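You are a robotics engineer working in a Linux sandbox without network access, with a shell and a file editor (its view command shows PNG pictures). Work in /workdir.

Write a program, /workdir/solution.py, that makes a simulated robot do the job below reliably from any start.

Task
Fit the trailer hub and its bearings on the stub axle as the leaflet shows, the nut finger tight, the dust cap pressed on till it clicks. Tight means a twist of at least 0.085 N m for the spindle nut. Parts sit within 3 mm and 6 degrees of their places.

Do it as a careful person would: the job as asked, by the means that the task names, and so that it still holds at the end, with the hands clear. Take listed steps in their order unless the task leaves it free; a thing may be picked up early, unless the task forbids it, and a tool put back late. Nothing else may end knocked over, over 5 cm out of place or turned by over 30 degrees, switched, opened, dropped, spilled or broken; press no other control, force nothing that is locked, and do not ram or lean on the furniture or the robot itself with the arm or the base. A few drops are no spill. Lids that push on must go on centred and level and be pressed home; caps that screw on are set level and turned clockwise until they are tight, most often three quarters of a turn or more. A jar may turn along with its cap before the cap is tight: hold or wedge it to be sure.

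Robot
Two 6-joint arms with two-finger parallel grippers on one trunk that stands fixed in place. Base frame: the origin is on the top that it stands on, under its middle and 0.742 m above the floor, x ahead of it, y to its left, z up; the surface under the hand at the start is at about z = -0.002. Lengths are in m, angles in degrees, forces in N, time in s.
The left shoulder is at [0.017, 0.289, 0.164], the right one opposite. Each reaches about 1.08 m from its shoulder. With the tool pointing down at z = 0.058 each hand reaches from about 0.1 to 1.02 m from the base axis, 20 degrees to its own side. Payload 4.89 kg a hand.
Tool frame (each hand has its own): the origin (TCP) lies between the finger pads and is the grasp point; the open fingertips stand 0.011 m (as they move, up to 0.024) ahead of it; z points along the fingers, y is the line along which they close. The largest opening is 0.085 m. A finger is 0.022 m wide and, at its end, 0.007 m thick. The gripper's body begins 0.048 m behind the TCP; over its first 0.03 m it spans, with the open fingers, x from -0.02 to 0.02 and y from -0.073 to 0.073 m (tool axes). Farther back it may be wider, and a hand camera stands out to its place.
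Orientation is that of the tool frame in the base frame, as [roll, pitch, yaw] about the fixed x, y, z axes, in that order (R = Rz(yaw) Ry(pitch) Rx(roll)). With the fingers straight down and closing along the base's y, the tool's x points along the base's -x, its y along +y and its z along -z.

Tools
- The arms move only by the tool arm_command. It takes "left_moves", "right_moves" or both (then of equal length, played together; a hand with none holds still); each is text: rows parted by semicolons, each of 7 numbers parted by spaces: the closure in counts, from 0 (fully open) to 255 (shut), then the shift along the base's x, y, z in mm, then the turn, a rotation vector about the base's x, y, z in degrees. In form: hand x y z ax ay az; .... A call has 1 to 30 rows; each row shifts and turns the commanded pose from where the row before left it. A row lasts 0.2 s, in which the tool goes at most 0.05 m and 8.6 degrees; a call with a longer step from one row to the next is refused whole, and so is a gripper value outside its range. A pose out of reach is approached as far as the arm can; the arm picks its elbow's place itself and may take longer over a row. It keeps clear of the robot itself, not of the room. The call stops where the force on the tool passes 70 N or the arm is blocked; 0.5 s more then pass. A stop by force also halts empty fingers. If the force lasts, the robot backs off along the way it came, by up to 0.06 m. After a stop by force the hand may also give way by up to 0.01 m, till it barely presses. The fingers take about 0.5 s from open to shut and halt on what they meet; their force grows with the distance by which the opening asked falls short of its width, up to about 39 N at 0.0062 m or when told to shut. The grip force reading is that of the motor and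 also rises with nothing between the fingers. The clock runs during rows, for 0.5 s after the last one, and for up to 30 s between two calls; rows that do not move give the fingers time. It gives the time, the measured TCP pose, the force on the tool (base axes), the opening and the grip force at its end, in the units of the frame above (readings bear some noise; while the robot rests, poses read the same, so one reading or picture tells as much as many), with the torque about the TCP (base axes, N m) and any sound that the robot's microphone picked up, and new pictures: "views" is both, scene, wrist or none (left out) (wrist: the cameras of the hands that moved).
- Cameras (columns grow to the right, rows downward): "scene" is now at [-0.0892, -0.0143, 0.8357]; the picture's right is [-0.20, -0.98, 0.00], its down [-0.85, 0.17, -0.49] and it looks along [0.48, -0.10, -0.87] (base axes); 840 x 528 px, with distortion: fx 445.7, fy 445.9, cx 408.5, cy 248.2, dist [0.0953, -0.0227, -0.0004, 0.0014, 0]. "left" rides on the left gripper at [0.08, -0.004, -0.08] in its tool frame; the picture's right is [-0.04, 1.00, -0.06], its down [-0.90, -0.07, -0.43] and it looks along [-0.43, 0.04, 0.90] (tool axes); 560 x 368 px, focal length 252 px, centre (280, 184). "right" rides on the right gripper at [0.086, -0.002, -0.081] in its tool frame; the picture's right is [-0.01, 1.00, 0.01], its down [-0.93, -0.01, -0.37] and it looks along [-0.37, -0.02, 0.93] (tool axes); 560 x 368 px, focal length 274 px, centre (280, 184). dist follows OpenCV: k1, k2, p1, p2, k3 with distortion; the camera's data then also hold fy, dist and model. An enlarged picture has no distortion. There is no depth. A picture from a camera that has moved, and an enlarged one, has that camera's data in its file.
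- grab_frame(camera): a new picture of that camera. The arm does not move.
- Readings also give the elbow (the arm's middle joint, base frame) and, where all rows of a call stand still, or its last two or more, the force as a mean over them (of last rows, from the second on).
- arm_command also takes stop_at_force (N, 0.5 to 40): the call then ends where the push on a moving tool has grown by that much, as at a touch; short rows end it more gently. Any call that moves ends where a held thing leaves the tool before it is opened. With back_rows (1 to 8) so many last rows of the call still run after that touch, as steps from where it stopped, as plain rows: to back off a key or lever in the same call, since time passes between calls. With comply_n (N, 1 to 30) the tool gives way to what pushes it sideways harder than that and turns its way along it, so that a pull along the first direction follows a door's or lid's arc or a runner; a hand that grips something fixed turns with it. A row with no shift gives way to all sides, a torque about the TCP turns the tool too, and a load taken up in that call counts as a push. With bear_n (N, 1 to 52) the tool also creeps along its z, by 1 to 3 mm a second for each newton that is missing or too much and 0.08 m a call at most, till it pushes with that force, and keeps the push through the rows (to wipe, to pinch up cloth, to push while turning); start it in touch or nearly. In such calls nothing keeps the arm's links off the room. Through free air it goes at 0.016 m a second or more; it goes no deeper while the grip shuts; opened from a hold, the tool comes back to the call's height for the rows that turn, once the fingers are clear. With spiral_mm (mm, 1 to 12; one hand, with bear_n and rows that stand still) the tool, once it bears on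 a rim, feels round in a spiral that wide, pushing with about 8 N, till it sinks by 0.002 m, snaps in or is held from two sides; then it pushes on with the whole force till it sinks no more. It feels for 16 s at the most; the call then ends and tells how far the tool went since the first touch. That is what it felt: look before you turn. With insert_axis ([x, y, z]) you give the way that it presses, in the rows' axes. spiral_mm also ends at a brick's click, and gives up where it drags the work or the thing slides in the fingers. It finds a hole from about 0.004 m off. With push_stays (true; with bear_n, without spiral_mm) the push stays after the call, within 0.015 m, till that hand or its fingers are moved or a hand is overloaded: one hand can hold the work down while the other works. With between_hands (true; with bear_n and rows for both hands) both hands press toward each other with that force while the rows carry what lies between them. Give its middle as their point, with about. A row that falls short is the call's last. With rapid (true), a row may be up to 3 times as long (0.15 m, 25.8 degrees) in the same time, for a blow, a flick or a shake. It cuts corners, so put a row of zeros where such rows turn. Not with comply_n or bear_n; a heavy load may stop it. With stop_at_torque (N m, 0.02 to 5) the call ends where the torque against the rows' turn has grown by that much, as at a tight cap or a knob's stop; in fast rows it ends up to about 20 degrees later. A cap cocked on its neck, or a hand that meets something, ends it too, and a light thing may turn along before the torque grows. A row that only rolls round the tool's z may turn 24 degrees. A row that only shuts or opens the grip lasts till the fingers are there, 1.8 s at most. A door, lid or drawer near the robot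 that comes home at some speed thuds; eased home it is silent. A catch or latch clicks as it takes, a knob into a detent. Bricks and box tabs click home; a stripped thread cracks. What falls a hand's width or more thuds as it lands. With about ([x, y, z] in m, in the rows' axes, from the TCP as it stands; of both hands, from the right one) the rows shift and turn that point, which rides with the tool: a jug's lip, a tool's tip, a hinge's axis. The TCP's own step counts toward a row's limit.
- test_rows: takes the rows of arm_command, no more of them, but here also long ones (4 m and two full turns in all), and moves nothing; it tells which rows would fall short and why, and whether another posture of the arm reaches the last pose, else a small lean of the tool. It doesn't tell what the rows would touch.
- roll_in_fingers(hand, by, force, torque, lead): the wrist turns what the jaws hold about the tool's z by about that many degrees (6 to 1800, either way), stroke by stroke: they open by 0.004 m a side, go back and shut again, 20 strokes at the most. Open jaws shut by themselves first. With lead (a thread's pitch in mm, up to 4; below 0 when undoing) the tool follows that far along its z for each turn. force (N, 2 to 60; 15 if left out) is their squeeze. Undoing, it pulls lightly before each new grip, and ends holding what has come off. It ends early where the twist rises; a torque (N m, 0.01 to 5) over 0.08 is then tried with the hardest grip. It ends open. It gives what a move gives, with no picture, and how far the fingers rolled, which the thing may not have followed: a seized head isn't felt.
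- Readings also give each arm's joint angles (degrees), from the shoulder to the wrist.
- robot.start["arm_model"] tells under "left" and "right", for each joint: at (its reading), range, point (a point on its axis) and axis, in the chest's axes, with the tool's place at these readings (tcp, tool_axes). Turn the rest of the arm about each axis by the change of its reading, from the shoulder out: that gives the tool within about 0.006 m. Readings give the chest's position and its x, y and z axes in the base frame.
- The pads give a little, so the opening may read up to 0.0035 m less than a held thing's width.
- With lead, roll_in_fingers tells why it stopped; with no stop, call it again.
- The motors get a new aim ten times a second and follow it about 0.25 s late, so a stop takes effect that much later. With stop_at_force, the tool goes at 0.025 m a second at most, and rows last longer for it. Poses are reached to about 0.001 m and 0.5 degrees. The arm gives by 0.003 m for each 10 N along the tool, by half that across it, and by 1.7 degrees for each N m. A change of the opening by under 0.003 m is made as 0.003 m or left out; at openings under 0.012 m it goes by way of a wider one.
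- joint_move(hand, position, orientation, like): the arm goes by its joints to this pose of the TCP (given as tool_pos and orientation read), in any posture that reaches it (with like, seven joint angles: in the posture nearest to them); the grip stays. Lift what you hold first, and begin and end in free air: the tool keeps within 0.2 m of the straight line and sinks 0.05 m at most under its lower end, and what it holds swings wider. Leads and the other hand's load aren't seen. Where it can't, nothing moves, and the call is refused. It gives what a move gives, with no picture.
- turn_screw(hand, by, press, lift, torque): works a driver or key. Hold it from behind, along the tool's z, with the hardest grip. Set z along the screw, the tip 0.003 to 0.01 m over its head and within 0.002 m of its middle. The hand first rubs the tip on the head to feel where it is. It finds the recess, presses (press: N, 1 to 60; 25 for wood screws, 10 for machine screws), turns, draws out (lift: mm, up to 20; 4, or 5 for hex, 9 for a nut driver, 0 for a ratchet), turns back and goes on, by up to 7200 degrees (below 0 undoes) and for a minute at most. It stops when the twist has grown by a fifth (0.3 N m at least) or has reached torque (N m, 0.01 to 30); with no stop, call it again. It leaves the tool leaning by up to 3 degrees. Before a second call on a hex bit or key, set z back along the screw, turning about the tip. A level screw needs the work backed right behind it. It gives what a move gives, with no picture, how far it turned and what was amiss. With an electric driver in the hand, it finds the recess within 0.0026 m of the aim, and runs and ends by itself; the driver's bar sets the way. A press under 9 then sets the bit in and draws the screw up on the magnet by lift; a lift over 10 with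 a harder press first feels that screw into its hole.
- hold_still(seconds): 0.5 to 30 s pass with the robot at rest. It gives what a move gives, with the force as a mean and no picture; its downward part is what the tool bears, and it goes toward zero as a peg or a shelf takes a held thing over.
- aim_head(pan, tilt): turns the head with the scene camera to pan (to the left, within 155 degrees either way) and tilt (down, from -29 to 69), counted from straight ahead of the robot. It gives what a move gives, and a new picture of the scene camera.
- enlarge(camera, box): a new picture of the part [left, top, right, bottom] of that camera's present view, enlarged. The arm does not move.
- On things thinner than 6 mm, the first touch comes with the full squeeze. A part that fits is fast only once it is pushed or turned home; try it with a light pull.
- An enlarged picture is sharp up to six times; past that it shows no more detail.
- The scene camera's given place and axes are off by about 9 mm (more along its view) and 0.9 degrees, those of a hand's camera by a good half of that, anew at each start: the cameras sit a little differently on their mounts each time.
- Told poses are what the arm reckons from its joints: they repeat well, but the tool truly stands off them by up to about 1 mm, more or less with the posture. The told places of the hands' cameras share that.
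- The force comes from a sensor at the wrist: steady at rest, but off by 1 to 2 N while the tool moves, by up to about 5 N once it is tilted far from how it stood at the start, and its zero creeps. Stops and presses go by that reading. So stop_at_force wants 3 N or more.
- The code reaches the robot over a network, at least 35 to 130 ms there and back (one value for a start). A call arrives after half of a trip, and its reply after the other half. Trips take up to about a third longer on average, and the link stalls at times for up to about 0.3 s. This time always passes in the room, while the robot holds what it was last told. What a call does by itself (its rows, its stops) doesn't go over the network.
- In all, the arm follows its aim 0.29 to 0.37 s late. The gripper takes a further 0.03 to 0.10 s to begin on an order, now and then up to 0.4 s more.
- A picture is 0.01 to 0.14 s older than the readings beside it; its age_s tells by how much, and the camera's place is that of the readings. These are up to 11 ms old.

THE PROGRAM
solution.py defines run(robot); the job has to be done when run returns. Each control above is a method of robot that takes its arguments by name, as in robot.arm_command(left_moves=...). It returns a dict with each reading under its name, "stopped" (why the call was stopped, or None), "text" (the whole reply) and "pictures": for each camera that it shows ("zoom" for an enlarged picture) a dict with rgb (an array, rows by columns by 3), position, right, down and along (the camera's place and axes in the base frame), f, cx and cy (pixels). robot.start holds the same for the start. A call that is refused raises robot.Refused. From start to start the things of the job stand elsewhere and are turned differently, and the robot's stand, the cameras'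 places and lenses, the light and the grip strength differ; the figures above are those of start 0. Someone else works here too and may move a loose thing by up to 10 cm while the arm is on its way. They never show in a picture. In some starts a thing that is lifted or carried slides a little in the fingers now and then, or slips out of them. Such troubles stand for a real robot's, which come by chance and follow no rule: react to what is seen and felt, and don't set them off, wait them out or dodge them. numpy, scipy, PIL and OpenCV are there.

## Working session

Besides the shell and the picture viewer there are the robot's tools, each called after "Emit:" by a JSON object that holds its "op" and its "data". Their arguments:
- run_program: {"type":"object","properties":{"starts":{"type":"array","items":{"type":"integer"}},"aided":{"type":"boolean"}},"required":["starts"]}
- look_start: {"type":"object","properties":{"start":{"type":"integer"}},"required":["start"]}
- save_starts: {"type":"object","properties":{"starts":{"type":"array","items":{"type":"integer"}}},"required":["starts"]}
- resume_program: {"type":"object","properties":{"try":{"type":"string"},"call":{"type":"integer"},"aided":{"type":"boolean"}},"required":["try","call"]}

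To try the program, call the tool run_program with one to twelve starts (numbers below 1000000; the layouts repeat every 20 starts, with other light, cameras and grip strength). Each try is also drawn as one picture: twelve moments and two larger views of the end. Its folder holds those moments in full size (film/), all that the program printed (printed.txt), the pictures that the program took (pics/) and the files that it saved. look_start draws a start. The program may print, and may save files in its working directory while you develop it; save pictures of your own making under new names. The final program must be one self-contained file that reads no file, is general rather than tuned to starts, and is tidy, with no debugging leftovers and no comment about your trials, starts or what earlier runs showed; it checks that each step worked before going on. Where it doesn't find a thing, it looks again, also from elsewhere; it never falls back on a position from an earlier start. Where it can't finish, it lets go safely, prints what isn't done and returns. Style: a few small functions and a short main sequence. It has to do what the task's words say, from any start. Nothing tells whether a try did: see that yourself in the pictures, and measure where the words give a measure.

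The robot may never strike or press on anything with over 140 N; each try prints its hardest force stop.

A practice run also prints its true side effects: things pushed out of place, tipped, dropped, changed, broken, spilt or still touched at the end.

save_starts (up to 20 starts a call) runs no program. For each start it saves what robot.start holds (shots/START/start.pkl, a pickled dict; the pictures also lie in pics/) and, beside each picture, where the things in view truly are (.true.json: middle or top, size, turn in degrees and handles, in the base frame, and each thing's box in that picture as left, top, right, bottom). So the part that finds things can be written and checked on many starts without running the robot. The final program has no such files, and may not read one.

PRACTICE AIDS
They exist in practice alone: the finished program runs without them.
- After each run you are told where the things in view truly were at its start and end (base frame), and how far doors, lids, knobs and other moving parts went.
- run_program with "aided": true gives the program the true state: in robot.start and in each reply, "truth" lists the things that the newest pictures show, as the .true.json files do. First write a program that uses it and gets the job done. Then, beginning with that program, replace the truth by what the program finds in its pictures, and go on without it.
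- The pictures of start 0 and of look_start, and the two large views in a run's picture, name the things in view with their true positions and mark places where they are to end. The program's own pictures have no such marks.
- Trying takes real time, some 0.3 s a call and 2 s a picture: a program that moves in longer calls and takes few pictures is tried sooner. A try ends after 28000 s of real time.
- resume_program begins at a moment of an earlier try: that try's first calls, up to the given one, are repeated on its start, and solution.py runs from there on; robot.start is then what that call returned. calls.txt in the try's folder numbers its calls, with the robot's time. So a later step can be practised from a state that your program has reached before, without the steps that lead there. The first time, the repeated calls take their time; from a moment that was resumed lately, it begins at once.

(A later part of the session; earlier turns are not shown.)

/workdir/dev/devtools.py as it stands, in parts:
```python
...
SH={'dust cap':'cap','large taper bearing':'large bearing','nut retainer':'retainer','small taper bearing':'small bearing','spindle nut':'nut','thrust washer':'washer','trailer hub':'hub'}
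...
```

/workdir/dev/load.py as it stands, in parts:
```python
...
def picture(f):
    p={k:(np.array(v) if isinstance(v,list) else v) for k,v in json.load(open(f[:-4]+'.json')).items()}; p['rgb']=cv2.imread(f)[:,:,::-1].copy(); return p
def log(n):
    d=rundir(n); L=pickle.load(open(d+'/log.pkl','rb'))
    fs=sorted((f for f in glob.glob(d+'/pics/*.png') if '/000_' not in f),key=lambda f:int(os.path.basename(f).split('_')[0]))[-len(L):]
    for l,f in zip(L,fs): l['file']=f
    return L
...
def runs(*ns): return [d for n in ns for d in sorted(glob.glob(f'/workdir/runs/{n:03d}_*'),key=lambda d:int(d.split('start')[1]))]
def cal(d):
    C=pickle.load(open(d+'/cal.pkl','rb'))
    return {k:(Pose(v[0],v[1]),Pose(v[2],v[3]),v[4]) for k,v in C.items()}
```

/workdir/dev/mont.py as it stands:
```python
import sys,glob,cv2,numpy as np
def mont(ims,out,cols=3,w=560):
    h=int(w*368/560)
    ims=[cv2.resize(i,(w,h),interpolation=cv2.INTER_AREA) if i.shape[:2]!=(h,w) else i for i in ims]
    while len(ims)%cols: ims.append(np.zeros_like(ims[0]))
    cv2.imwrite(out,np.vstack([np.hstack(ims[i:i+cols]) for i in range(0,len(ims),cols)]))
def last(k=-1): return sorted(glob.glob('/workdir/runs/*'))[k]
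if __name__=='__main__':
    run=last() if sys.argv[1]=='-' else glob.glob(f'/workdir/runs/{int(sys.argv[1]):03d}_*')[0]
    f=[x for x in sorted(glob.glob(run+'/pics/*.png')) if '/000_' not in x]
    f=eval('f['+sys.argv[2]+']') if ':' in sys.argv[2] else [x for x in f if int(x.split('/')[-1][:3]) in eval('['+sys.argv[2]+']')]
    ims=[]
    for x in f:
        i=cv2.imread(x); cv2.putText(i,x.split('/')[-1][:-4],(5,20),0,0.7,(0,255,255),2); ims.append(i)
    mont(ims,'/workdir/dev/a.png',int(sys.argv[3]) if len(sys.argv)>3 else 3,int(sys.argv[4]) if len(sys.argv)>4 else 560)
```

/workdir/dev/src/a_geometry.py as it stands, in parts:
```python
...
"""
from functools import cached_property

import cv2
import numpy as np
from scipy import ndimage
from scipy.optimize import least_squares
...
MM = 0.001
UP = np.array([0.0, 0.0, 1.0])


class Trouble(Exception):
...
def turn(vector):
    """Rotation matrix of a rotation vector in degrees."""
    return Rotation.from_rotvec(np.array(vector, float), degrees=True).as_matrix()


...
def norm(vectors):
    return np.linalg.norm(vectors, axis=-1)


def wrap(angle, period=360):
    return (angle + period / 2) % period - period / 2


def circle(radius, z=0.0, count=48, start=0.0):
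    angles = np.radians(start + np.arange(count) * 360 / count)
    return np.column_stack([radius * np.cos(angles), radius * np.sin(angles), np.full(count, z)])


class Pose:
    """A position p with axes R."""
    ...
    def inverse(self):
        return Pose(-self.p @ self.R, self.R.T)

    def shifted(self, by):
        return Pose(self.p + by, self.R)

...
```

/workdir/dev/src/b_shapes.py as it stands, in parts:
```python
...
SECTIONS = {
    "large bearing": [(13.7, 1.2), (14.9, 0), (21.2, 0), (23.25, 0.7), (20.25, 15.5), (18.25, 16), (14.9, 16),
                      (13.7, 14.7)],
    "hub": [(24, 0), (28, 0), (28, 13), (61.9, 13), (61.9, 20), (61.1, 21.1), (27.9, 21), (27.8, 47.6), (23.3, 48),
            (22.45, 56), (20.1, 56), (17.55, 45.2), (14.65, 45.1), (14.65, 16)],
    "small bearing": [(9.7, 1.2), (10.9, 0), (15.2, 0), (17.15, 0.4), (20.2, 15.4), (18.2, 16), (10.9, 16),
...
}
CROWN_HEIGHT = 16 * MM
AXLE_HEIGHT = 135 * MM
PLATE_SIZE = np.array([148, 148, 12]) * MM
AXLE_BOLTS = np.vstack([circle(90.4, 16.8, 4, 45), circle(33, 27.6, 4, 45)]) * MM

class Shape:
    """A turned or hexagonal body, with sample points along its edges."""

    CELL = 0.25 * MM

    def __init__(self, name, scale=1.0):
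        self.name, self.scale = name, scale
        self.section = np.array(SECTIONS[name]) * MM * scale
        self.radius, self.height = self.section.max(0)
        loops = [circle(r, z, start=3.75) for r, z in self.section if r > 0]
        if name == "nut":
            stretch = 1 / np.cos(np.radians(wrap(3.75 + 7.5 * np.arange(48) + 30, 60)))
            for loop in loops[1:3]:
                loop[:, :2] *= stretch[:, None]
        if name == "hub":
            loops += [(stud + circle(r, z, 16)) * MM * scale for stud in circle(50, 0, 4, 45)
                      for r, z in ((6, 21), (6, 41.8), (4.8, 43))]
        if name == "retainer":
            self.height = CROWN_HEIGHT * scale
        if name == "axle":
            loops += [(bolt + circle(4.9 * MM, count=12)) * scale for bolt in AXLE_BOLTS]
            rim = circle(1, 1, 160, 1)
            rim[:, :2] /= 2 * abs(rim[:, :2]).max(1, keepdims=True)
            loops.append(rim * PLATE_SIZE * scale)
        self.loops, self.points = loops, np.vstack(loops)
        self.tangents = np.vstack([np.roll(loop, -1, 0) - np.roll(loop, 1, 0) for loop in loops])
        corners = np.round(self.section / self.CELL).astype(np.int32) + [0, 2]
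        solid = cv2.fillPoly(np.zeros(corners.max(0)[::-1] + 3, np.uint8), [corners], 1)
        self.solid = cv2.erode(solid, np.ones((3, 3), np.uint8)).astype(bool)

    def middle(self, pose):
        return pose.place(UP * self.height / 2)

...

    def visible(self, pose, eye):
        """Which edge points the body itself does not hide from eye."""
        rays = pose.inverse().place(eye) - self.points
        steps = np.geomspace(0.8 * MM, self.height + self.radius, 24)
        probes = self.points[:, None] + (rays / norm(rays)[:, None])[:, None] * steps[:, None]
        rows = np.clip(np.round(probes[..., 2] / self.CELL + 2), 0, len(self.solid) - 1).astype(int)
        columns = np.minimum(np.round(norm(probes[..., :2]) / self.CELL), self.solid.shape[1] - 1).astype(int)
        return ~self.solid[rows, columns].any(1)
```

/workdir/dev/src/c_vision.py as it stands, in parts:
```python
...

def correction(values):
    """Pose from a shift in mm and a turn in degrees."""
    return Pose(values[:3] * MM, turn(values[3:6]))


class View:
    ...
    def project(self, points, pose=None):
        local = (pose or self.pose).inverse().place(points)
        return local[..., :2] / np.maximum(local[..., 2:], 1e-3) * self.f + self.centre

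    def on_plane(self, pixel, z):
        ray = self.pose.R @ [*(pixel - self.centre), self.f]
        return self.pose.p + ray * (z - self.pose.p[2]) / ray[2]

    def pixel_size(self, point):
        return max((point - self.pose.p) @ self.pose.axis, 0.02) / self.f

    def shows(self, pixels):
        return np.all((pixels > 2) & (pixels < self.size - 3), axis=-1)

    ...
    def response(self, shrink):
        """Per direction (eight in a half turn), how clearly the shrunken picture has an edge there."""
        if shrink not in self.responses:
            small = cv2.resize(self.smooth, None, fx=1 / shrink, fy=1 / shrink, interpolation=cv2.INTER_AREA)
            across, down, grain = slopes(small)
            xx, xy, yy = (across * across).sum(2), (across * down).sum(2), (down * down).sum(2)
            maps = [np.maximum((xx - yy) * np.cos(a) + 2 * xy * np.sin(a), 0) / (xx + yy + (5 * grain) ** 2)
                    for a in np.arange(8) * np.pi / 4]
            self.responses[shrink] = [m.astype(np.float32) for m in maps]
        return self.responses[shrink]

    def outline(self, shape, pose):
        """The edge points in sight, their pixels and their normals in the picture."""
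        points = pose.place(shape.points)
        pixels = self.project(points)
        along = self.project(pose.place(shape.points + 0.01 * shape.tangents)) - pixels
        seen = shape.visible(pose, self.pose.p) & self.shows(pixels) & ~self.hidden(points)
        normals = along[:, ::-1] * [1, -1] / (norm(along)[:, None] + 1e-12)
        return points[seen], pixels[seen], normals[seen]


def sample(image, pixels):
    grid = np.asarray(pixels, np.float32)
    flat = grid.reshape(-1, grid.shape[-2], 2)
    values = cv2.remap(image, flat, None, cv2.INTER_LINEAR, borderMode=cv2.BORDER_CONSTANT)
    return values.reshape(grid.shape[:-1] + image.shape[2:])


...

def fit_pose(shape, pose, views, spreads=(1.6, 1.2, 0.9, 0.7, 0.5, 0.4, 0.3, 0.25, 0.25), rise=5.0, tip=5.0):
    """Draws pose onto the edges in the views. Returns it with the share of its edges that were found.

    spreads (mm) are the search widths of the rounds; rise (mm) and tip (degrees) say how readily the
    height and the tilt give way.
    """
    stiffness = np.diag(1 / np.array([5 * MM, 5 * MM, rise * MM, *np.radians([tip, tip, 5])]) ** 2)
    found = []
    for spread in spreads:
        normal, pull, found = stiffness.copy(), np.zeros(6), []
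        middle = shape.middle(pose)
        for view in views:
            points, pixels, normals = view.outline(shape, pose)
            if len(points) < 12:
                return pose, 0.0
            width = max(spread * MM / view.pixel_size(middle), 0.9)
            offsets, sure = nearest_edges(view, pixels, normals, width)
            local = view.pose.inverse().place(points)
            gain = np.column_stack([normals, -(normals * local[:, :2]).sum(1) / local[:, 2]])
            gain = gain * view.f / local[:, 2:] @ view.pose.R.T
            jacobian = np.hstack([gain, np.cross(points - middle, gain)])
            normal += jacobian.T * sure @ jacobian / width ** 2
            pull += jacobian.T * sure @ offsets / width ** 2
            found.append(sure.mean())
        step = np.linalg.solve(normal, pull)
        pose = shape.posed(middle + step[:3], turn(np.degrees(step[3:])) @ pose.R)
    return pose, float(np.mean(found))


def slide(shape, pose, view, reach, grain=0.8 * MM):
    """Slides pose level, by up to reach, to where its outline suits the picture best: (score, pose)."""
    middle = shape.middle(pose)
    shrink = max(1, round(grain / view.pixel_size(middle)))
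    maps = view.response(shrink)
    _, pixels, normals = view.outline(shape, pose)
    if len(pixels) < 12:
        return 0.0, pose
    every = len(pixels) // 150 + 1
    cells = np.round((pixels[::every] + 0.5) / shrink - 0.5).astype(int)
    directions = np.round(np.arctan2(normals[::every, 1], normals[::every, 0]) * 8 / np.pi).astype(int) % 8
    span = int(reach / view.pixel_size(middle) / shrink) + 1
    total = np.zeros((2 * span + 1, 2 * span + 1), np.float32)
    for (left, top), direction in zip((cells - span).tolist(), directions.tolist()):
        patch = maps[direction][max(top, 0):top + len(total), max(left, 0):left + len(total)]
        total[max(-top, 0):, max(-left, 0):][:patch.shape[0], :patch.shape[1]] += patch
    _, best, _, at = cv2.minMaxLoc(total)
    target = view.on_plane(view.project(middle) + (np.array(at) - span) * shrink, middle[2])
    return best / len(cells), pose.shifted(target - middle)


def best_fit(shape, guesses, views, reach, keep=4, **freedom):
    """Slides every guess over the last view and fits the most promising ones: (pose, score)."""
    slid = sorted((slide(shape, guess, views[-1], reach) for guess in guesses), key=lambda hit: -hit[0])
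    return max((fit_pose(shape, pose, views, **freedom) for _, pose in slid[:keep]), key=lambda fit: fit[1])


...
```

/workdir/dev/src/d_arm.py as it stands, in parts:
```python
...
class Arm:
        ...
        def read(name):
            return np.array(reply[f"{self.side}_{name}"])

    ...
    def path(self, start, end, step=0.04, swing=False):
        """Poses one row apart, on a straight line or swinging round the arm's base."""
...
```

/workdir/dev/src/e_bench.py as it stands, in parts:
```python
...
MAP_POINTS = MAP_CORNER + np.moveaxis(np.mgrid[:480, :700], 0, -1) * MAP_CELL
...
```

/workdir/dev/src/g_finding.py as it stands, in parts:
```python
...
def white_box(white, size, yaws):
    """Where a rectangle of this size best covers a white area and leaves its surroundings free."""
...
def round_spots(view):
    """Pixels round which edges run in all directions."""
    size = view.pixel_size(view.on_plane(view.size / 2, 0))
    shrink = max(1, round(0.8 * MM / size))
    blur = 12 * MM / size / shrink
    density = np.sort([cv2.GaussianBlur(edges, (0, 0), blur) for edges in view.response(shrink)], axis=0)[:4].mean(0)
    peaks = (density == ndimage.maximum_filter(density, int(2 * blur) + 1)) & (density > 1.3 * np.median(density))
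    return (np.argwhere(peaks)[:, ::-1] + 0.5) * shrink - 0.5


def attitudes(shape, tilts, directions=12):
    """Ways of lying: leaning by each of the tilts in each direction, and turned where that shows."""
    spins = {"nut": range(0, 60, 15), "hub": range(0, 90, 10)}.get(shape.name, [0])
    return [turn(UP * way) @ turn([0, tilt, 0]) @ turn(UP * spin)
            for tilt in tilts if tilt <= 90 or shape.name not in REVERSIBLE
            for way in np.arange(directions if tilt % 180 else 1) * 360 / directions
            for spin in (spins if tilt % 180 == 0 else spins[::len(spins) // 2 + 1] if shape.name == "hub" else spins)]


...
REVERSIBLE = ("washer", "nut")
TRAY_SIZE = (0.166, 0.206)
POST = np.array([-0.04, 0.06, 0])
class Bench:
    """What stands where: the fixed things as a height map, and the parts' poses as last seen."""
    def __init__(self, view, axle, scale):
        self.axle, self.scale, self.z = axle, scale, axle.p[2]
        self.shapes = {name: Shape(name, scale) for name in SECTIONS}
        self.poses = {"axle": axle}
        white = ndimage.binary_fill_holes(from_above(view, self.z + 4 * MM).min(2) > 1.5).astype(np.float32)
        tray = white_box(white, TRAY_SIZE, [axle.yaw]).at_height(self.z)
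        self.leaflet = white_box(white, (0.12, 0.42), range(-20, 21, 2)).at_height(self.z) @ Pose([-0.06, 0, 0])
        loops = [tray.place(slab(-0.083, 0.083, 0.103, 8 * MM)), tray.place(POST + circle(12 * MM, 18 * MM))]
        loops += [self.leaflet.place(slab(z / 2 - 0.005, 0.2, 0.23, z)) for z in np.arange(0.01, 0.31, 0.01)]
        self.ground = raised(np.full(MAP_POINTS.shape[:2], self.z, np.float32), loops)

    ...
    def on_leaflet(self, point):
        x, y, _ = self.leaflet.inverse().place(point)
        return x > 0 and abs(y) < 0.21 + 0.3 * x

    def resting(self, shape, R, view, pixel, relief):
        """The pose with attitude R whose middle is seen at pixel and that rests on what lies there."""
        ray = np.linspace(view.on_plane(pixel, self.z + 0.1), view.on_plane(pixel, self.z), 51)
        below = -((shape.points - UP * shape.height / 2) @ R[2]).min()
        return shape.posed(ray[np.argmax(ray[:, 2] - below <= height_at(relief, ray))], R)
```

View /workdir/dev/a.png

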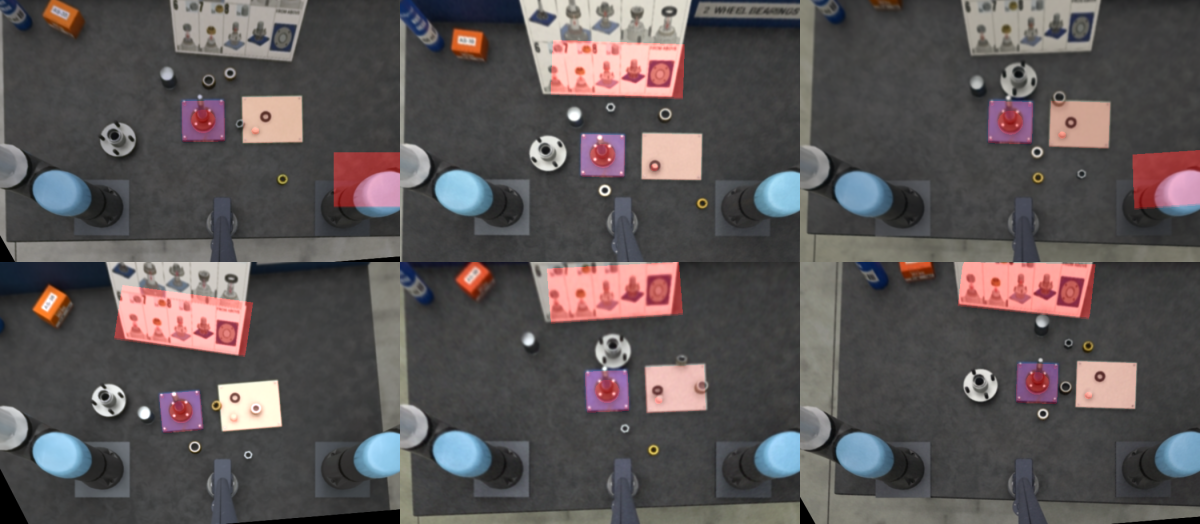

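```bash
cd /workdir/dev; mkdir -p old; cp -r src old/src1; python3 - <<'E'
import re
s=open('src/b_shapes.py').read()
s=s.replace('''    def visible(self, pose, eye):
        """Which edge points the body itself does not hide from eye."""
        rays = pose.inverse().place(eye) - self.points
        steps = np.geomspace(0.8 * MM, self.height + self.radius, 24)
        probes = self.points[:, None] + (rays / norm(rays)[:, None])[:, None] * steps[:, None]
''','''    def visible(self, points, eye):
        """Which of its points the body itself does not hide from eye (all in its own frame)."""
        rays = eye - points
        probes = points[:, None] + (rays / norm(rays)[:, None])[:, None] * self.probe_steps[:, None]
''')
s=s.replace("np.round(norm(probes[..., :2]) / self.CELL), self.solid.shape[1] - 1).astype(int)","np.hypot(probes[..., 0], probes[..., 1]) / self.CELL + 0.5, self.solid.shape[1] - 1)")
s=s.replace("return ~self.solid[rows, columns].any(1)","return ~self.solid[rows, columns.astype(int)].any(1)")
s=s.replace("""astype(bool)

""","""astype(bool)
        self.probe_steps = np.geomspace(0.8 * MM, self.height + self.radius, 24)

""")
open('src/b_shapes.py','w').write(s)

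s=open('src/c_vision.py').read()
a=s.index('    def outline('); b=s.index('def sample(')
s=s[:a]+'''    def outline(self, shape, pose, every=1):
        """The edge points that nothing hides, their pixels and their normals in the picture."""
        own = shape.points[::every]
        points = pose.place(own)
        pixels = self.project(points)
        along = self.project(pose.place(own + 0.01 * shape.tangents[::every])) - pixels
        seen = shape.visible(own, pose.inverse().place(self.pose.p)) & ~self.hidden(points)
        normals = along[:, ::-1] * [1, -1] / (norm(along)[:, None] + 1e-12)
        return points[seen], pixels[seen], normals[seen]


'''+s[b:]
s=s.replace("self.responses[shrink] = [m.astype(np.float32) for m in maps]","self.responses[shrink] = np.pad(np.float32(maps), ((0, 0), (BORDER, BORDER), (BORDER, BORDER)))")
s=s.replace("def correction(values):","BORDER = 100\n\n\ndef correction(values):")
a=s.index('def slide('); b=s.index('def best_fit(')
s=s[:a]+'''def slide(shape, pose, view, reach):
    """Slides pose level, by up to reach, to where its outline suits the picture best: (score, pose)."""
    middle = shape.middle(pose)
    shrink = max(1, round(0.8 * MM / view.pixel_size(middle)))
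    span = min(int(reach / view.pixel_size(middle) / shrink) + 1, BORDER // 2 - 1)
    windows = sliding_window_view(view.response(shrink), (2 * span + 1, 2 * span + 1), axis=(1, 2))
    _, pixels, normals = view.outline(shape, pose, every=len(shape.points) // 200 + 1)
    if len(pixels) < 12:
        return 0.0, pose
    corners = np.clip((pixels + 0.5) // shrink + BORDER - span, 0, np.array(windows.shape[2:0:-1]) - 1).astype(int)
    directions = np.round(np.arctan2(normals[:, 1], normals[:, 0]) * 8 / np.pi).astype(int) % 8
    _, best, _, at = cv2.minMaxLoc(windows[directions, corners[:, 1], corners[:, 0]].mean(0))
    target = view.on_plane(view.project(middle) + (np.array(at) - span) * shrink, middle[2])
    return best, pose.shifted(target - middle)


'''+s[b:]
s=s.replace("            local = view.pose.inverse().place(points)\n            gain","            sure *= view.shows(pixels)\n            local = view.pose.inverse().place(points)\n            gain")
open('src/c_vision.py','w').write(s)
s=open('src/a_geometry.py').read()
s=s.replace("from scipy import ndimage","from numpy.lib.stride_tricks import sliding_window_view\nfrom scipy import ndimage")
open('src/a_geometry.py','w').write(s)

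s=open('src/g_finding.py').read()
a=s.index('def attitudes(')
s=s[:a]+'''def distinct_spots(views):
    """The round spots of all views as (view, pixel), each from the view that has it nearest its middle."""
    spots = [(view, pixel) for view in views for pixel in round_spots(view)]
    kept, places = [], []
    for view, pixel in sorted(spots, key=lambda spot: abs(spot[1] / spot[0].size - 0.5).max()):
        place = view.on_plane(pixel, 0)
        if all(norm(place - other) > 0.012 for other in places):
            kept.append((view, pixel))
            places.append(place)
    return kept


def attitudes(name, tilts):
    """Ways for a part to lie: leaning by each of the tilts to each side, and turned where that shows."""
    spins = {"nut": range(0, 60, 15), "hub": range(0, 90, 10)}.get(name, [0])
    return [turn(UP * side) @ turn([0, tilt, 0]) @ turn(UP * spin)
            for tilt in tilts if tilt <= 90 or name not in REVERSIBLE
            for side in range(0, 360, 360 if tilt % 180 == 0 else 20 if 45 < tilt < 135 else 45)
            for spin in (spins if tilt % 180 == 0 else spins[::len(spins) // 3 + 1])]


def colours_suit(shape, pose, view):
    """The retainer alone is brass, and the washer is dark."""
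    points, middle = view.outline(shape, pose)[0], shape.middle(pose)
    colours = view.colours(np.vstack([middle + (points - middle) * inward for inward in (0.85, 0.95)]))
    brass = np.mean((colours[:, 0] - colours[:, 2]) / (colours.sum(1) + 30) > 0.2) > 0.33
    face = shape.height * (pose.axis @ (view.pose.p - middle) > 0)
    dark = np.median(view.colours(pose.place(circle(0.76 * shape.radius, face)))) < 110
    return brass == (shape.name == "retainer") and (dark or shape.name != "washer")


REVERSIBLE = ("washer", "nut")
TILTS = (0, 12, 24, 78, 90, 102, 156, 168, 180)
'''+s[s.index('TRAY_SIZE ='):]
s=s.replace('''        self.leaflet = white_box(white, (0.12''','''        white[MAP_POINTS[..., 0] < axle.p[0] + 0.1] = 0
        self.leaflet = white_box(white, (0.12''')
s=s.rstrip()+'''

    def recognise(self, name, view, pixel, reach, relief, **freedom):
        """The best fit of a part, lying any way up, near pixel: (pose, score)."""
        shape = self.shapes[name]
        guesses = [self.resting(shape, R, view, pixel, relief) for R in attitudes(name, TILTS)]
        pose, score = best_fit(shape, guesses, [view], reach, **freedom)
        return pose, score if score > 0 and colours_suit(shape, pose, view) else 0.0

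    def sightings(self, name, spots, relief):
        """Fits of a part at the few spots that promise most."""
        shape, lies = self.shapes[name], attitudes(name, (0, 24, 90, 180))
        reach = 0.012 + shape.radius / 3

        def promise(spot):
            return max(slide(shape, self.resting(shape, R, *spot, relief), spot[0], reach)[0] for R in lies)

        return [self.recognise(name, *spot, reach, relief, rise=0.3) for spot in sorted(spots, key=promise)[-6:]]

    def survey(self, names, views, ruled_out=()):
        """Finds the named parts anew. ruled_out lists (name, place) pairs that proved wrong from close by."""
        relief = self.relief(without=names)
        spots = [spot for spot in distinct_spots(views) if not self.on_leaflet(spot[0].on_plane(spot[1], 0.02))]
        finds = [(score, name, pose) for name in names for pose, score in self.sightings(name, spots, relief)]
        found = {}
        for score, name, pose in sorted(finds, key=lambda find: -find[0]):
            taken = [self.shapes[other].middle(found[other]) for other in found]
            taken += [place for other, place in ruled_out if other == name]
            if score > 0.3 and name not in found and all(norm(self.shapes[name].middle(pose) - place) > 0.022 for place in taken):
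                found[name] = pose
        self.poses.update(found)
        self.finds = finds
        return found


'''
open('src/g_finding.py','w').write(s)
E
cat > t_find.py <<'E'
from load import *
for d in runs(11):
    if not os.path.exists(d+'/cal.pkl'): continue
    L=log(d); C=cal(d); fix,ax,s=C['scene']
    l=[l for l in L if l['tag']=='whole'][0]; T=l['truth']; t=time.time(); v=view(l,fix)
    B=Bench(v,ax,s); V=[view(l,fix) for l in L if l['tag']=='tile']
    F=B.survey(list(SH.values()),V); print(d[-3:],'%.1fs'%(time.time()-t),B.leaflet.p)
    for n in SH.values():
        sh=B.shapes[n]; out=[]
        for sc,_,Q in sorted([f for f in B.finds if f[1]==n],key=lambda f:-f[0])[:3]:
            near=[m for m in T if norm((sh.middle(Q)-T[m]['centre'])[:2])<0.015]
            out.append(('*' if F.get(n) is Q else '')+'%s %.2f t%.0f'%(near[0][:3] if near else '-',sc,Q.tilt))
        print('  ',n[:5].ljust(5),T[n]['tilt'],' | '.join(out))
E
python3 t_find.py
```

```text
t41 36.2s [ 0.6063 -0.0397 -0.0013]
   cap   0 *cap 0.67 t1 | - 0.63 t88 | - 0.60 t88
   large 0 *- 0.47 t93 | - 0.45 t93 | - 0.45 t93
   retai 0 *ret 0.60 t1 | ret 0.58 t1 | - 0.00 t90
   small 0 *- 0.57 t87 | - 0.55 t87 | was 0.48 t5
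   nut   25 *nut 0.71 t25 | - 0.67 t88 | - 0.67 t88
   washe 0 *- 0.78 t92 | was 0.77 t0 | was 0.76 t1
   hub   0 - 0.18 t93 | - 0.16 t90 | - 0.15 t90
t47 30.2s [ 0.464   0.0201 -0.0016]
   cap   0 *cap 0.76 t0 | - 0.53 t88 | - 0.52 t88
   large 0 *lar 0.54 t0 | - 0.46 t87 | - 0.43 t89
   retai 0 - 0.00 t89 | - 0.00 t92 | - 0.00 t88
   small 0 - 0.51 t93 | *sma 0.49 t14 | - 0.49 t93
   nut   0 *- 0.65 t92 | - 0.63 t92 | - 0.62 t93
   washe 0 - 0.63 t92 | *- 0.62 t87 | - 0.61 t92
   hub   0 *hub 0.57 t0 | - 0.25 t92 | - 0.21 t90
t54 38.5s [ 0.62   -0.0161 -0.0027]
   cap   0 *cap 0.68 t1 | - 0.65 t93 | - 0.64 t88
   large 0 - 0.47 t87 | *- 0.44 t89 | - 0.42 t87
   retai 0 *ret 0.59 t1 | sma 0.00 t19 | - 0.00 t90
   small 0 *sma 0.62 t1 | - 0.47 t88 | was 0.47 t6
   nut   0 *nut 0.84 t0 | - 0.71 t92 | - 0.70 t89
   washe 0 *- 0.79 t92 | - 0.79 t92 | was 0.78 t1
   hub   0 - 0.24 t90 | - 0.18 t90 | - 0.14 t89
t55 35.8s [ 0.5046  0.1504 -0.0017]
   cap   0 *cap 0.67 t0 | - 0.60 t92 | - 0.31 t23
   large 0 - 0.48 t93 | *- 0.46 t89 | - 0.40 t90
   retai 18 *ret 0.57 t18 | sma 0.00 t16 | - 0.00 t95
   small 0 *sma 0.64 t1 | - 0.64 t87 | - 0.64 t87
   nut   0 *- 0.64 t87 | - 0.62 t92 | - 0.61 t93
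   washe 0 *- 0.55 t88 | - 0.50 t89 | - 0.49 t93
   hub   0 lar 0.20 t168 | - 0.19 t91 | lar 0.18 t168
t56 30.6s [ 0.6101  0.0198 -0.0073]
   cap   0 *- 0.64 t89 | - 0.54 t91 | - 0.30 t89
   large 0 *lar 0.59 t1 | - 0.52 t89 | - 0.52 t89
   retai 0 lar 0.00 t172 | nut 0.00 t174 | - 0.00 t95
   small 20 *- 0.45 t90 | - 0.44 t89 | - 0.44 t89
   nut   0 *nut 0.73 t2 | - 0.61 t89 | - 0.61 t92
   washe 17 *- 0.87 t91 | - 0.86 t91 | - 0.85 t91
   hub   0 - 0.17 t90 | - 0.15 t90 | - 0.15 t153
t59 33.9s [ 0.6343 -0.0037 -0.0029]
   cap   0 *- 0.56 t92 | - 0.52 t87 | - 0.37 t92
   large 0 *lar 0.56 t0 | - 0.53 t93 | - 0.51 t90
   retai 0 - 0.00 t95 | - 0.00 t91 | - 0.00 t89
   small 0 *sma 0.61 t1 | - 0.53 t89 | - 0.53 t91
   nut   0 *nut 0.83 t0 | - 0.68 t87 | - 0.66 t87
   washe 0 *was 0.74 t1 | - 0.65 t93 | - 0.65 t93
   hub   0 *hub 0.56 t0 | hub 0.54 t0 | - 0.30 t92
t63 33.1s [ 0.582  -0.0539 -0.0067]
   cap   0 *cap 0.65 t1 | - 0.32 t90 | - 0.32 t88
   large 0 *- 0.46 t91 | - 0.44 t91 | - 0.42 t91
   retai 0 - 0.00 t91 | - 0.00 t91 | - 0.00 t88
   small 0 *sma 0.65 t1 | - 0.58 t90 | - 0.47 t89
   nut   0 *- 0.68 t91 | - 0.64 t89 | - 0.62 t93
   washe 0 *- 0.89 t89 | - 0.84 t89 | - 0.62 t89
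   hub   0 *hub 0.58 t0 | hub 0.34 t159 | - 0.32 t92
```

```bash
cd /workdir/dev; python3 - <<'E'
s=open('src/b_shapes.py').read()
a=s.index('class Shape:')
s=s[:a]+'''def edge_loops(name):
    """The closed edges of a thing at nominal size, as rings of points."""
    loops = [circle(r, z, start=3.75) * MM for r, z in SECTIONS[name] if r > 0]
    if name == "nut":
        for loop in loops[1:3]:
            loop[:, :2] /= np.cos(np.radians(wrap(33.75 + 7.5 * np.arange(48), 60)))[:, None]
    if name == "hub":
        loops += [(stud + circle(r, z, 16)) * MM for stud in circle(50, 0, 4, 45) for r, z in STUD]
    if name == "axle":
        loops += [bolt + circle(4.9 * MM, count=12) for bolt in AXLE_BOLTS]
        rim = circle(1, 1, 160, 1)
        rim[:, :2] /= 2 * abs(rim[:, :2]).max(1, keepdims=True)
        loops.append(rim * PLATE_SIZE)
    return loops


class Shape:
    """A turned or hexagonal body, with sample points along its edges."""

    CELL = 0.25 * MM

    def __init__(self, name, scale=1.0):
        self.name, self.scale = name, scale
        section = np.array(SECTIONS[name]) * MM * scale
        self.radius = section[:, 0].max()
        self.height = CROWN_HEIGHT * scale if name == "retainer" else section[:, 1].max()
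        self.loops = [loop * scale for loop in edge_loops(name)]
        self.points = np.vstack(self.loops)
        self.tangents = np.vstack([np.roll(loop, -1, 0) - np.roll(loop, 1, 0) for loop in self.loops])
        self.flanks = np.array([(r + dr / dz * up, z + up, dr / dz)
                                for (r, z), (dr, dz) in zip(section, np.diff(section, axis=0)) if dz > 2 * abs(dr)
                                for up in np.arange(1.2 * MM, dz - MM, 1.6 * MM)])
        corners = np.round(section / self.CELL).astype(np.int32) + [0, 2]
        solid = cv2.fillPoly(np.zeros(corners.max(0)[::-1] + 3, np.uint8), [corners], 1)
        self.solid = cv2.erode(solid, np.ones((3, 3), np.uint8)).astype(bool)
        self.probe_steps = np.geomspace(0.8 * MM, self.height + self.radius, 24)

    def middle(self, pose):
        return pose.place(UP * self.height / 2)

    def posed(self, middle, R):
        return Pose(middle - R[:, 2] * self.height / 2, R)

    def flank_lines(self, eye):
        """Points and directions of the nut's corners, or of the lines where round flanks turn away from eye."""
        r, z, slope = self.flanks.T
        if self.name == "nut":
            r, angles = r / np.cos(np.pi / 6), np.outer(np.arange(6) * np.pi / 3, np.ones(len(r)))
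        else:
            grazing = np.arccos(np.clip((r + slope * (eye[2] - z)) / (np.hypot(*eye[:2]) + 1e-9), -1, 1))
            angles = np.arctan2(eye[1], eye[0]) + np.outer([-1, 1], grazing)
        outward = np.dstack([np.cos(angles), np.sin(angles), 0 * angles])
        return np.vstack(outward * r[:, None] + np.outer(z, UP)), np.vstack(outward * slope[:, None] + UP)

    def edges(self, eye, every):
        """Points and directions of the edges that can be seen from eye, all in the body's own frame."""
        points, tangents = (np.vstack(pair)[::every] for pair in zip((self.points, self.tangents), self.flank_lines(eye)))
        rays, tangents = unit(eye - points), unit(tangents)
        x, y, z = points.T[..., None] + rays.T[..., None] * self.probe_steps
        rows = np.clip(z / self.CELL + 2.5, 0, len(self.solid) - 1).astype(int)
        columns = np.minimum(np.sqrt(x * x + y * y) / self.CELL + 0.5, self.solid.shape[1] - 1).astype(int)
        seen = ~self.solid[rows, columns].any(1) & (abs((rays * tangents).sum(1)) < 0.96)
        return points[seen], tangents[seen]


'''
s=s.replace("CROWN_HEIGHT = 16","STUD = [(6, 21), (6, 41.8), (4.8, 43)]\nCROWN_HEIGHT = 16")
open('src/b_shapes.py','w').write(s)
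s=open('src/a_geometry.py').read()
s=s.replace("def wrap(",'''def unit(vectors):
    return vectors / (norm(vectors)[..., None] + 1e-12)


def wrap(''')
open('src/a_geometry.py','w').write(s)
s=open('src/c_vision.py').read()
a=s.index('        own = shape.points[::every]'); b=s.index('def sample(')
s=s[:a]+'''        own, tangents = shape.edges(pose.inverse().place(self.pose.p), every)
        points = pose.place(own)
        pixels = self.project(points)
        along = unit(self.project(pose.place(own + 0.1 * MM * tangents)) - pixels)
        seen = ~self.hidden(points)
        return points[seen], pixels[seen], along[seen, ::-1] * [1, -1]


'''+s[b:]
s=s.replace("def fit_pose(",'''def by_direction(normals):
    """Weights that average over the edge points facing each of four ways; a score is the worst of these."""
    weights = (circle(1, 0, 8)[:4, :2] @ normals.T) ** 2
    return (weights / weights.sum(1, keepdims=True)).astype(np.float32)


def fit_pose(''')
s=s.replace("found.append(sure.mean())","found.append((by_direction(normals) @ sure).min())")
s=s.replace("    _, best, _, at = cv2.minMaxLoc(windows[directions, corners[:, 1], corners[:, 0]].mean(0))","""    scores = np.tensordot(by_direction(normals), windows[directions, corners[:, 1], corners[:, 0]], 1)
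    _, best, _, at = cv2.minMaxLoc(scores.min(0))""")
open('src/c_vision.py','w').write(s)
s=open('src/g_finding.py').read()
s=s.replace("def recognise(self, name, view, pixel, reach, relief, **freedom):","def recognise(self, name, view, pixel, reach, relief, tilts=TILTS, **freedom):").replace("attitudes(name, TILTS)","attitudes(name, tilts)")
s=s.replace("        shape, lies = self.shapes[name], attitudes(name, (0, 24, 90, 180))","        tilts = TILTS if name in self.tumbled else TILTS[:3]\n        shape, lies = self.shapes[name], attitudes(name, tilts[::2])")
s=s.replace("reach, relief, rise=0.3)","reach, relief, tilts, keep=2, rise=0.3)")
s=s.replace('self.poses = {"axle": axle}','self.poses, self.tumbled = {"axle": axle}, set()')
open('src/g_finding.py','w').write(s)
E
sed -i 's/    F=B.survey/    if d[-2:] in sys.argv: B.tumbled=set(SH.values())\n    F=B.survey/' t_find.py; python3 t_find.py 56 41 | cut -c1-100; nproc; python3 -c "import numpy; numpy.show_config()" | grep -i -m2 blas
```

```text
t41 81.4s [ 0.6063 -0.0397 -0.0013]
   cap   0 *cap 0.59 t1 | cap 0.56 t0 | - 0.42 t88
   large 0 - 0.27 t86 | - 0.24 t94 | - 0.19 t163
   retai 0 *ret 0.56 t0 | ret 0.52 t1 | nut 0.00 t27
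   small 0 was 0.40 t6 | was 0.39 t5 | - 0.24 t94
   nut   25 *nut 0.62 t25 | - 0.47 t87 | was 0.30 t20
   washe 0 *was 0.73 t0 | was 0.71 t1 | - 0.20 t91
   hub   0 - 0.11 t156 | - 0.11 t160 | - 0.11 t90
t47 22.9s [ 0.464   0.0201 -0.0016]
   cap   0 *cap 0.51 t0 | - 0.17 t12 | - 0.15 t6
   large 0 *lar 0.51 t1 | - 0.23 t29 | - 0.15 t11
   retai 0 - 0.00 t16 | cap 0.00 t13 | - 0.00 t14
   small 0 *sma 0.49 t14 | lar 0.22 t11 | - 0.21 t11
   nut   0 *nut 0.53 t0 | sma 0.22 t14 | - 0.21 t26
   washe 0 - 0.10 t11 | - 0.00 t24 | - 0.00 t19
   hub   0 *hub 0.56 t0 | - 0.13 t25 | cap 0.11 t13
t54 29.0s [ 0.62   -0.0161 -0.0027]
   cap   0 *cap 0.58 t1 | - 0.15 t21 | - 0.13 t12
   large 0 sma 0.19 t13 | nut 0.15 t10 | was 0.14 t11
   retai 0 *ret 0.56 t1 | ret 0.07 t22 | - 0.00 t24
   small 0 *sma 0.59 t1 | was 0.41 t6 | nut 0.19 t10
   nut   0 *nut 0.59 t0 | was 0.24 t18 | lar 0.15 t26
   washe 0 *was 0.74 t1 | - 0.15 t13 | - 0.00 t24
   hub   0 - 0.11 t10 | sma 0.11 t13 | - 0.10 t24
t55 20.5s [ 0.5046  0.1504 -0.0017]
   cap   0 *cap 0.55 t0 | - 0.20 t24 | - 0.15 t5
   large 0 sma 0.25 t20 | - 0.22 t14 | sma 0.18 t14
   retai 18 *ret 0.55 t18 | - 0.00 t14 | - 0.00 t18
   small 0 *sma 0.58 t1 | was 0.38 t7 | sma 0.29 t25
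   nut   0 - 0.16 t31 | sma 0.15 t28 | sma 0.15 t30
   washe 0 - 0.23 t20 | - 0.16 t24 | sma 0.13 t14
   hub   0 hub 0.29 t0 | lar 0.13 t24 | lar 0.13 t24
t56 63.2s [ 0.6101  0.0198 -0.0073]
   cap   0 - 0.28 t91 | - 0.25 t75 | - 0.18 t99
   large 0 *lar 0.56 t1 | - 0.20 t93 | - 0.20 t107
   retai 0 sma 0.00 t90 | - 0.00 t90 | - 0.00 t93
   small 20 sma 0.27 t89 | - 0.25 t88 | nut 0.18 t154
   nut   0 *nut 0.61 t20 | - 0.40 t85 | - 0.37 t89
   washe 17 *- 0.48 t94 | sma 0.37 t90 | - 0.27 t91
   hub   0 lar 0.17 t152 | - 0.12 t160 | - 0.12 t171
t59 19.8s [ 0.6343 -0.0037 -0.0029]
   cap   0 hub 0.28 t23 | lar 0.21 t14 | hub 0.18 t24
   large 0 *lar 0.53 t0 | - 0.23 t11 | - 0.22 t20
   retai 0 - 0.00 t27 | - 0.00 t20 | nut 0.00 t12
   small 0 *sma 0.58 t1 | was 0.36 t5 | lar 0.19 t27
   nut   0 *nut 0.65 t0 | lar 0.20 t30 | was 0.19 t25
   washe 0 *was 0.69 t1 | - 0.15 t22 | - 0.08 t22
   hub   0 *hub 0.54 t0 | hub 0.52 t0 | hub 0.27 t4
t63 19.7s [ 0.582  -0.0539 -0.0067]
   cap   0 *cap 0.56 t8 | - 0.25 t20 | - 0.22 t11
   large 0 - 0.20 t8 | sma 0.17 t19 | - 0.16 t7
   retai 0 - 0.00 t12 | lar 0.00 t10 | - 0.00 t24
   small 0 *sma 0.64 t1 | lar 0.20 t26 | - 0.17 t12
   nut   0 - 0.20 t22 | sma 0.13 t11 | - 0.11 t28
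   washe 0 - 0.19 t22 | - 0.12 t22 | - 0.11 t25
   hub   0 *hub 0.55 t0 | hub 0.21 t23 | - 0.12 t24
2
    "blas": {
      "name": "scipy-openblas",
numpy/__config__.py:155: UserWarning: Install `pyyaml` for better output
  warnings.warn("Install `pyyaml` for better output", stacklevel=1)
```

```bash
cd /workdir/dev; sed -i 's/for edges in view.response(shrink)\], axis=0)/for edges in maps], axis=0)/; s/^    blur = 12 \* MM \/ size \/ shrink/    blur, maps = 12 * MM \/ size \/ shrink, view.response(shrink)[:, BORDER:-BORDER, BORDER:-BORDER]/' src/g_finding.py; sed 's/in runs(11):/in runs(11)[:1]:/' t_find.py > t_f1.py; python3 -m cProfile -s tottime t_f1.py | head -32 | cut -c1-130
```

```text
t41 14.9s [ 0.6063 -0.0397 -0.0013]
   cap   0 *cap 0.58 t1 | cap 0.55 t1 | - 0.31 t22
   large 0 *lar 0.61 t1 | lar 0.61 t1 | - 0.24 t3
   retai 0 *ret 0.57 t0 | lar 0.00 t7 | sma 0.00 t11
   small 0 *sma 0.62 t1 | sma 0.62 t1 | was 0.39 t5
   nut   25 *nut 0.62 t25 | was 0.30 t20 | was 0.28 t20
   washe 0 *was 0.71 t0 | was 0.71 t1 | nut 0.00 t30
   hub   0 *hub 0.54 t0 | hub 0.54 t0 | - 0.11 t22
         4761954 function calls (4712974 primitive calls) in 15.299 seconds

   Ordered by: internal time

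   ncalls  tottime  percall  cumtime  percall filename:lineno(function)
    10966    5.025    0.000   11.170    0.001 <string>:326(slide)
    10966    1.960    0.000    2.037    0.000 numeric.py:1002(tensordot)
    11764    1.162    0.000    2.495    0.000 <string>:182(edges)
       82    0.804    0.010    0.804    0.010 {GaussianBlur}
   130717    0.692    0.000    0.692    0.000 {method 'reduce' of 'numpy.ufunc' objects}
    11764    0.260    0.000    0.635    0.000 <string>:171(flank_lines)
    83033    0.254    0.000    0.263    0.000 <string>:66(place)
    34579    0.224    0.000    0.443    0.000 <string>:215(project)
       22    0.208    0.009    0.208    0.009 {filter2D}
    11764    0.202    0.000    3.296    0.000 <string>:251(outline)
       24    0.177    0.007    0.177    0.007 {method 'sort' of 'numpy.ndarray' objects}
    46223    0.166    0.000    0.391    0.000 _linalg.py:2623(norm)
    10975    0.163    0.000    0.543    0.000 <string>:240(response)
    33205    0.153    0.000    0.153    0.000 <string>:219(on_plane)
    10966    0.145    0.000    0.772    0.000 <string>:659(resting)
    43920    0.135    0.000    0.153    0.000 _methods.py:98(_clip)
        9    0.132    0.015    0.132    0.015 _arraypad_impl.py:85(_pad_simple)
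    10974    0.129    0.000    0.214    0.000 function_base.py:26(linspace)
       10    0.117    0.012    0.117    0.012 {imread}
```

```bash
cd /workdir/dev; python3 - <<'E'
s=open('src/c_vision.py').read()
s=s.replace("def slide(shape, pose, view, reach):","def slide(shape, pose, view, reach, grain=0.8 * MM):").replace("round(0.8 * MM / view.pixel_size(middle))","round(grain / view.pixel_size(middle))")
open('src/c_vision.py','w').write(s)
s=open('src/g_finding.py').read()
a=s.index("        reach = 0.012 + shape.radius / 3"); b=s.index("    def survey(")
s=s[:a]+'''        hits = []
        for view, pixel in spots:
            slid = (slide(shape, self.resting(shape, R, view, pixel, relief), view, 0.012 + shape.radius / 3, 1.5 * MM)
                    for R in lies)
            score, pose = max(slid, key=first)
            hits.append((score, view, view.project(shape.middle(pose))))
        return [self.recognise(name, view, pixel, 0.008, relief, tilts, keep=2, rise=0.3)
                for _, view, pixel in sorted(hits, key=first)[-6:]]

'''+s[b:]
open('src/g_finding.py','w').write(s)
s=open('src/a_geometry.py').read()
s=s.replace("from functools import cached_property\n","from functools import cached_property\nfrom operator import itemgetter\n").replace("UP = np.array([0.0, 0.0, 1.0])\n","UP = np.array([0.0, 0.0, 1.0])\nfirst = itemgetter(0)\n")
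open('src/a_geometry.py','w').write(s)
E
python3 t_find.py 56 41 | cut -c1-100
```

```text
t41 18.8s [ 0.6063 -0.0397 -0.0013]
   cap   0 *cap 0.59 t1 | cap 0.55 t1 | - 0.32 t88
   large 0 *lar 0.61 t1 | lar 0.61 t1 | - 0.29 t152
   retai 0 *ret 0.55 t0 | lar 0.00 t4 | sma 0.00 t11
   small 0 *sma 0.63 t1 | sma 0.62 t1 | was 0.39 t6
   nut   25 *nut 0.63 t25 | was 0.30 t20 | was 0.27 t20
   washe 0 *was 0.71 t1 | was 0.71 t1 | nut 0.00 t30
   hub   0 *hub 0.54 t0 | hub 0.54 t0 | - 0.23 t93
t47 6.7s [ 0.464   0.0201 -0.0016]
   cap   0 *cap 0.53 t0 | cap 0.53 t0 | hub 0.30 t13
   large 0 *lar 0.60 t0 | lar 0.52 t1 | - 0.27 t22
   retai 0 *ret 0.52 t0 | - 0.00 t27 | lar 0.00 t13
   small 0 *sma 0.49 t14 | was 0.28 t19 | - 0.22 t18
   nut   0 *nut 0.57 t0 | sma 0.22 t14 | was 0.19 t18
   washe 0 *was 0.45 t3 | nut 0.00 t9 | lar 0.00 t14
   hub   0 *hub 0.56 t0 | hub 0.56 t0 | hub 0.56 t0
t54 7.9s [ 0.62   -0.0161 -0.0027]
   cap   0 *cap 0.58 t1 | cap 0.58 t1 | hub 0.28 t5
   large 0 *lar 0.62 t0 | lar 0.62 t0 | - 0.25 t18
   retai 0 *ret 0.58 t3 | lar 0.00 t5 | was 0.00 t8
   small 0 *sma 0.57 t1 | sma 0.57 t1 | was 0.40 t6
   nut   0 *nut 0.59 t0 | sma 0.24 t23 | was 0.21 t34
   washe 0 *was 0.72 t1 | was 0.72 t1 | nut 0.00 t7
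   hub   0 *hub 0.53 t0 | hub 0.53 t0 | hub 0.23 t7
t55 7.5s [ 0.5046  0.1504 -0.0017]
   cap   0 *cap 0.55 t0 | cap 0.55 t0 | hub 0.26 t5
   large 0 *lar 0.52 t0 | lar 0.52 t0 | sma 0.26 t12
   retai 18 *ret 0.55 t18 | lar 0.00 t7 | was 0.00 t10
   small 0 *sma 0.57 t1 | sma 0.57 t1 | was 0.38 t5
   nut   0 *nut 0.80 t15 | sma 0.24 t26 | sma 0.24 t26
   washe 0 *was 0.72 t1 | was 0.71 t1 | ret 0.00 t25
   hub   0 *hub 0.53 t0 | hub 0.53 t0 | hub 0.53 t0
t56 14.2s [ 0.6101  0.0198 -0.0073]
   cap   0 *cap 0.51 t1 | cap 0.51 t1 | hub 0.28 t178
   large 0 *lar 0.56 t1 | lar 0.38 t1 | - 0.27 t154
   retai 0 *ret 0.54 t0 | nut 0.00 t173 | sma 0.00 t14
   small 20 *sma 0.46 t21 | was 0.28 t21 | was 0.28 t20
   nut   0 *nut 0.61 t20 | - 0.22 t90 | lar 0.18 t25
   washe 17 *was 0.58 t17 | was 0.56 t17 | sma 0.49 t20
   hub   0 *hub 0.50 t0 | hub 0.50 t0 | hub 0.50 t0
t59 6.6s [ 0.6343 -0.0037 -0.0029]
   cap   0 *cap 0.60 t0 | cap 0.60 t0 | hub 0.26 t14
   large 0 *lar 0.53 t0 | lar 0.53 t0 | - 0.28 t29
   retai 0 *ret 0.49 t0 | lar 0.00 t15 | was 0.00 t9
   small 0 *sma 0.58 t1 | sma 0.58 t1 | was 0.36 t5
   nut   0 *nut 0.65 t0 | nut 0.62 t0 | was 0.28 t21
   washe 0 *was 0.71 t0 | was 0.68 t1 | nut 0.00 t6
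   hub   0 *hub 0.54 t0 | hub 0.54 t0 | hub 0.54 t0
t63 6.6s [ 0.582  -0.0539 -0.0067]
   cap   0 *cap 0.56 t8 | cap 0.55 t8 | hub 0.36 t25
   large 0 *lar 0.56 t0 | lar 0.56 t0 | hub 0.34 t29
   retai 0 *ret 0.47 t0 | lar 0.00 t5 | was 0.00 t14
   small 0 *sma 0.64 t0 | sma 0.64 t0 | was 0.25 t13
   nut   0 *nut 0.67 t19 | was 0.20 t29 | sma 0.16 t25
   washe 0 *was 0.47 t2 | was 0.47 t2 | ret 0.00 t4
   hub   0 *hub 0.56 t0 | hub 0.55 t0 | hub 0.55 t0
```

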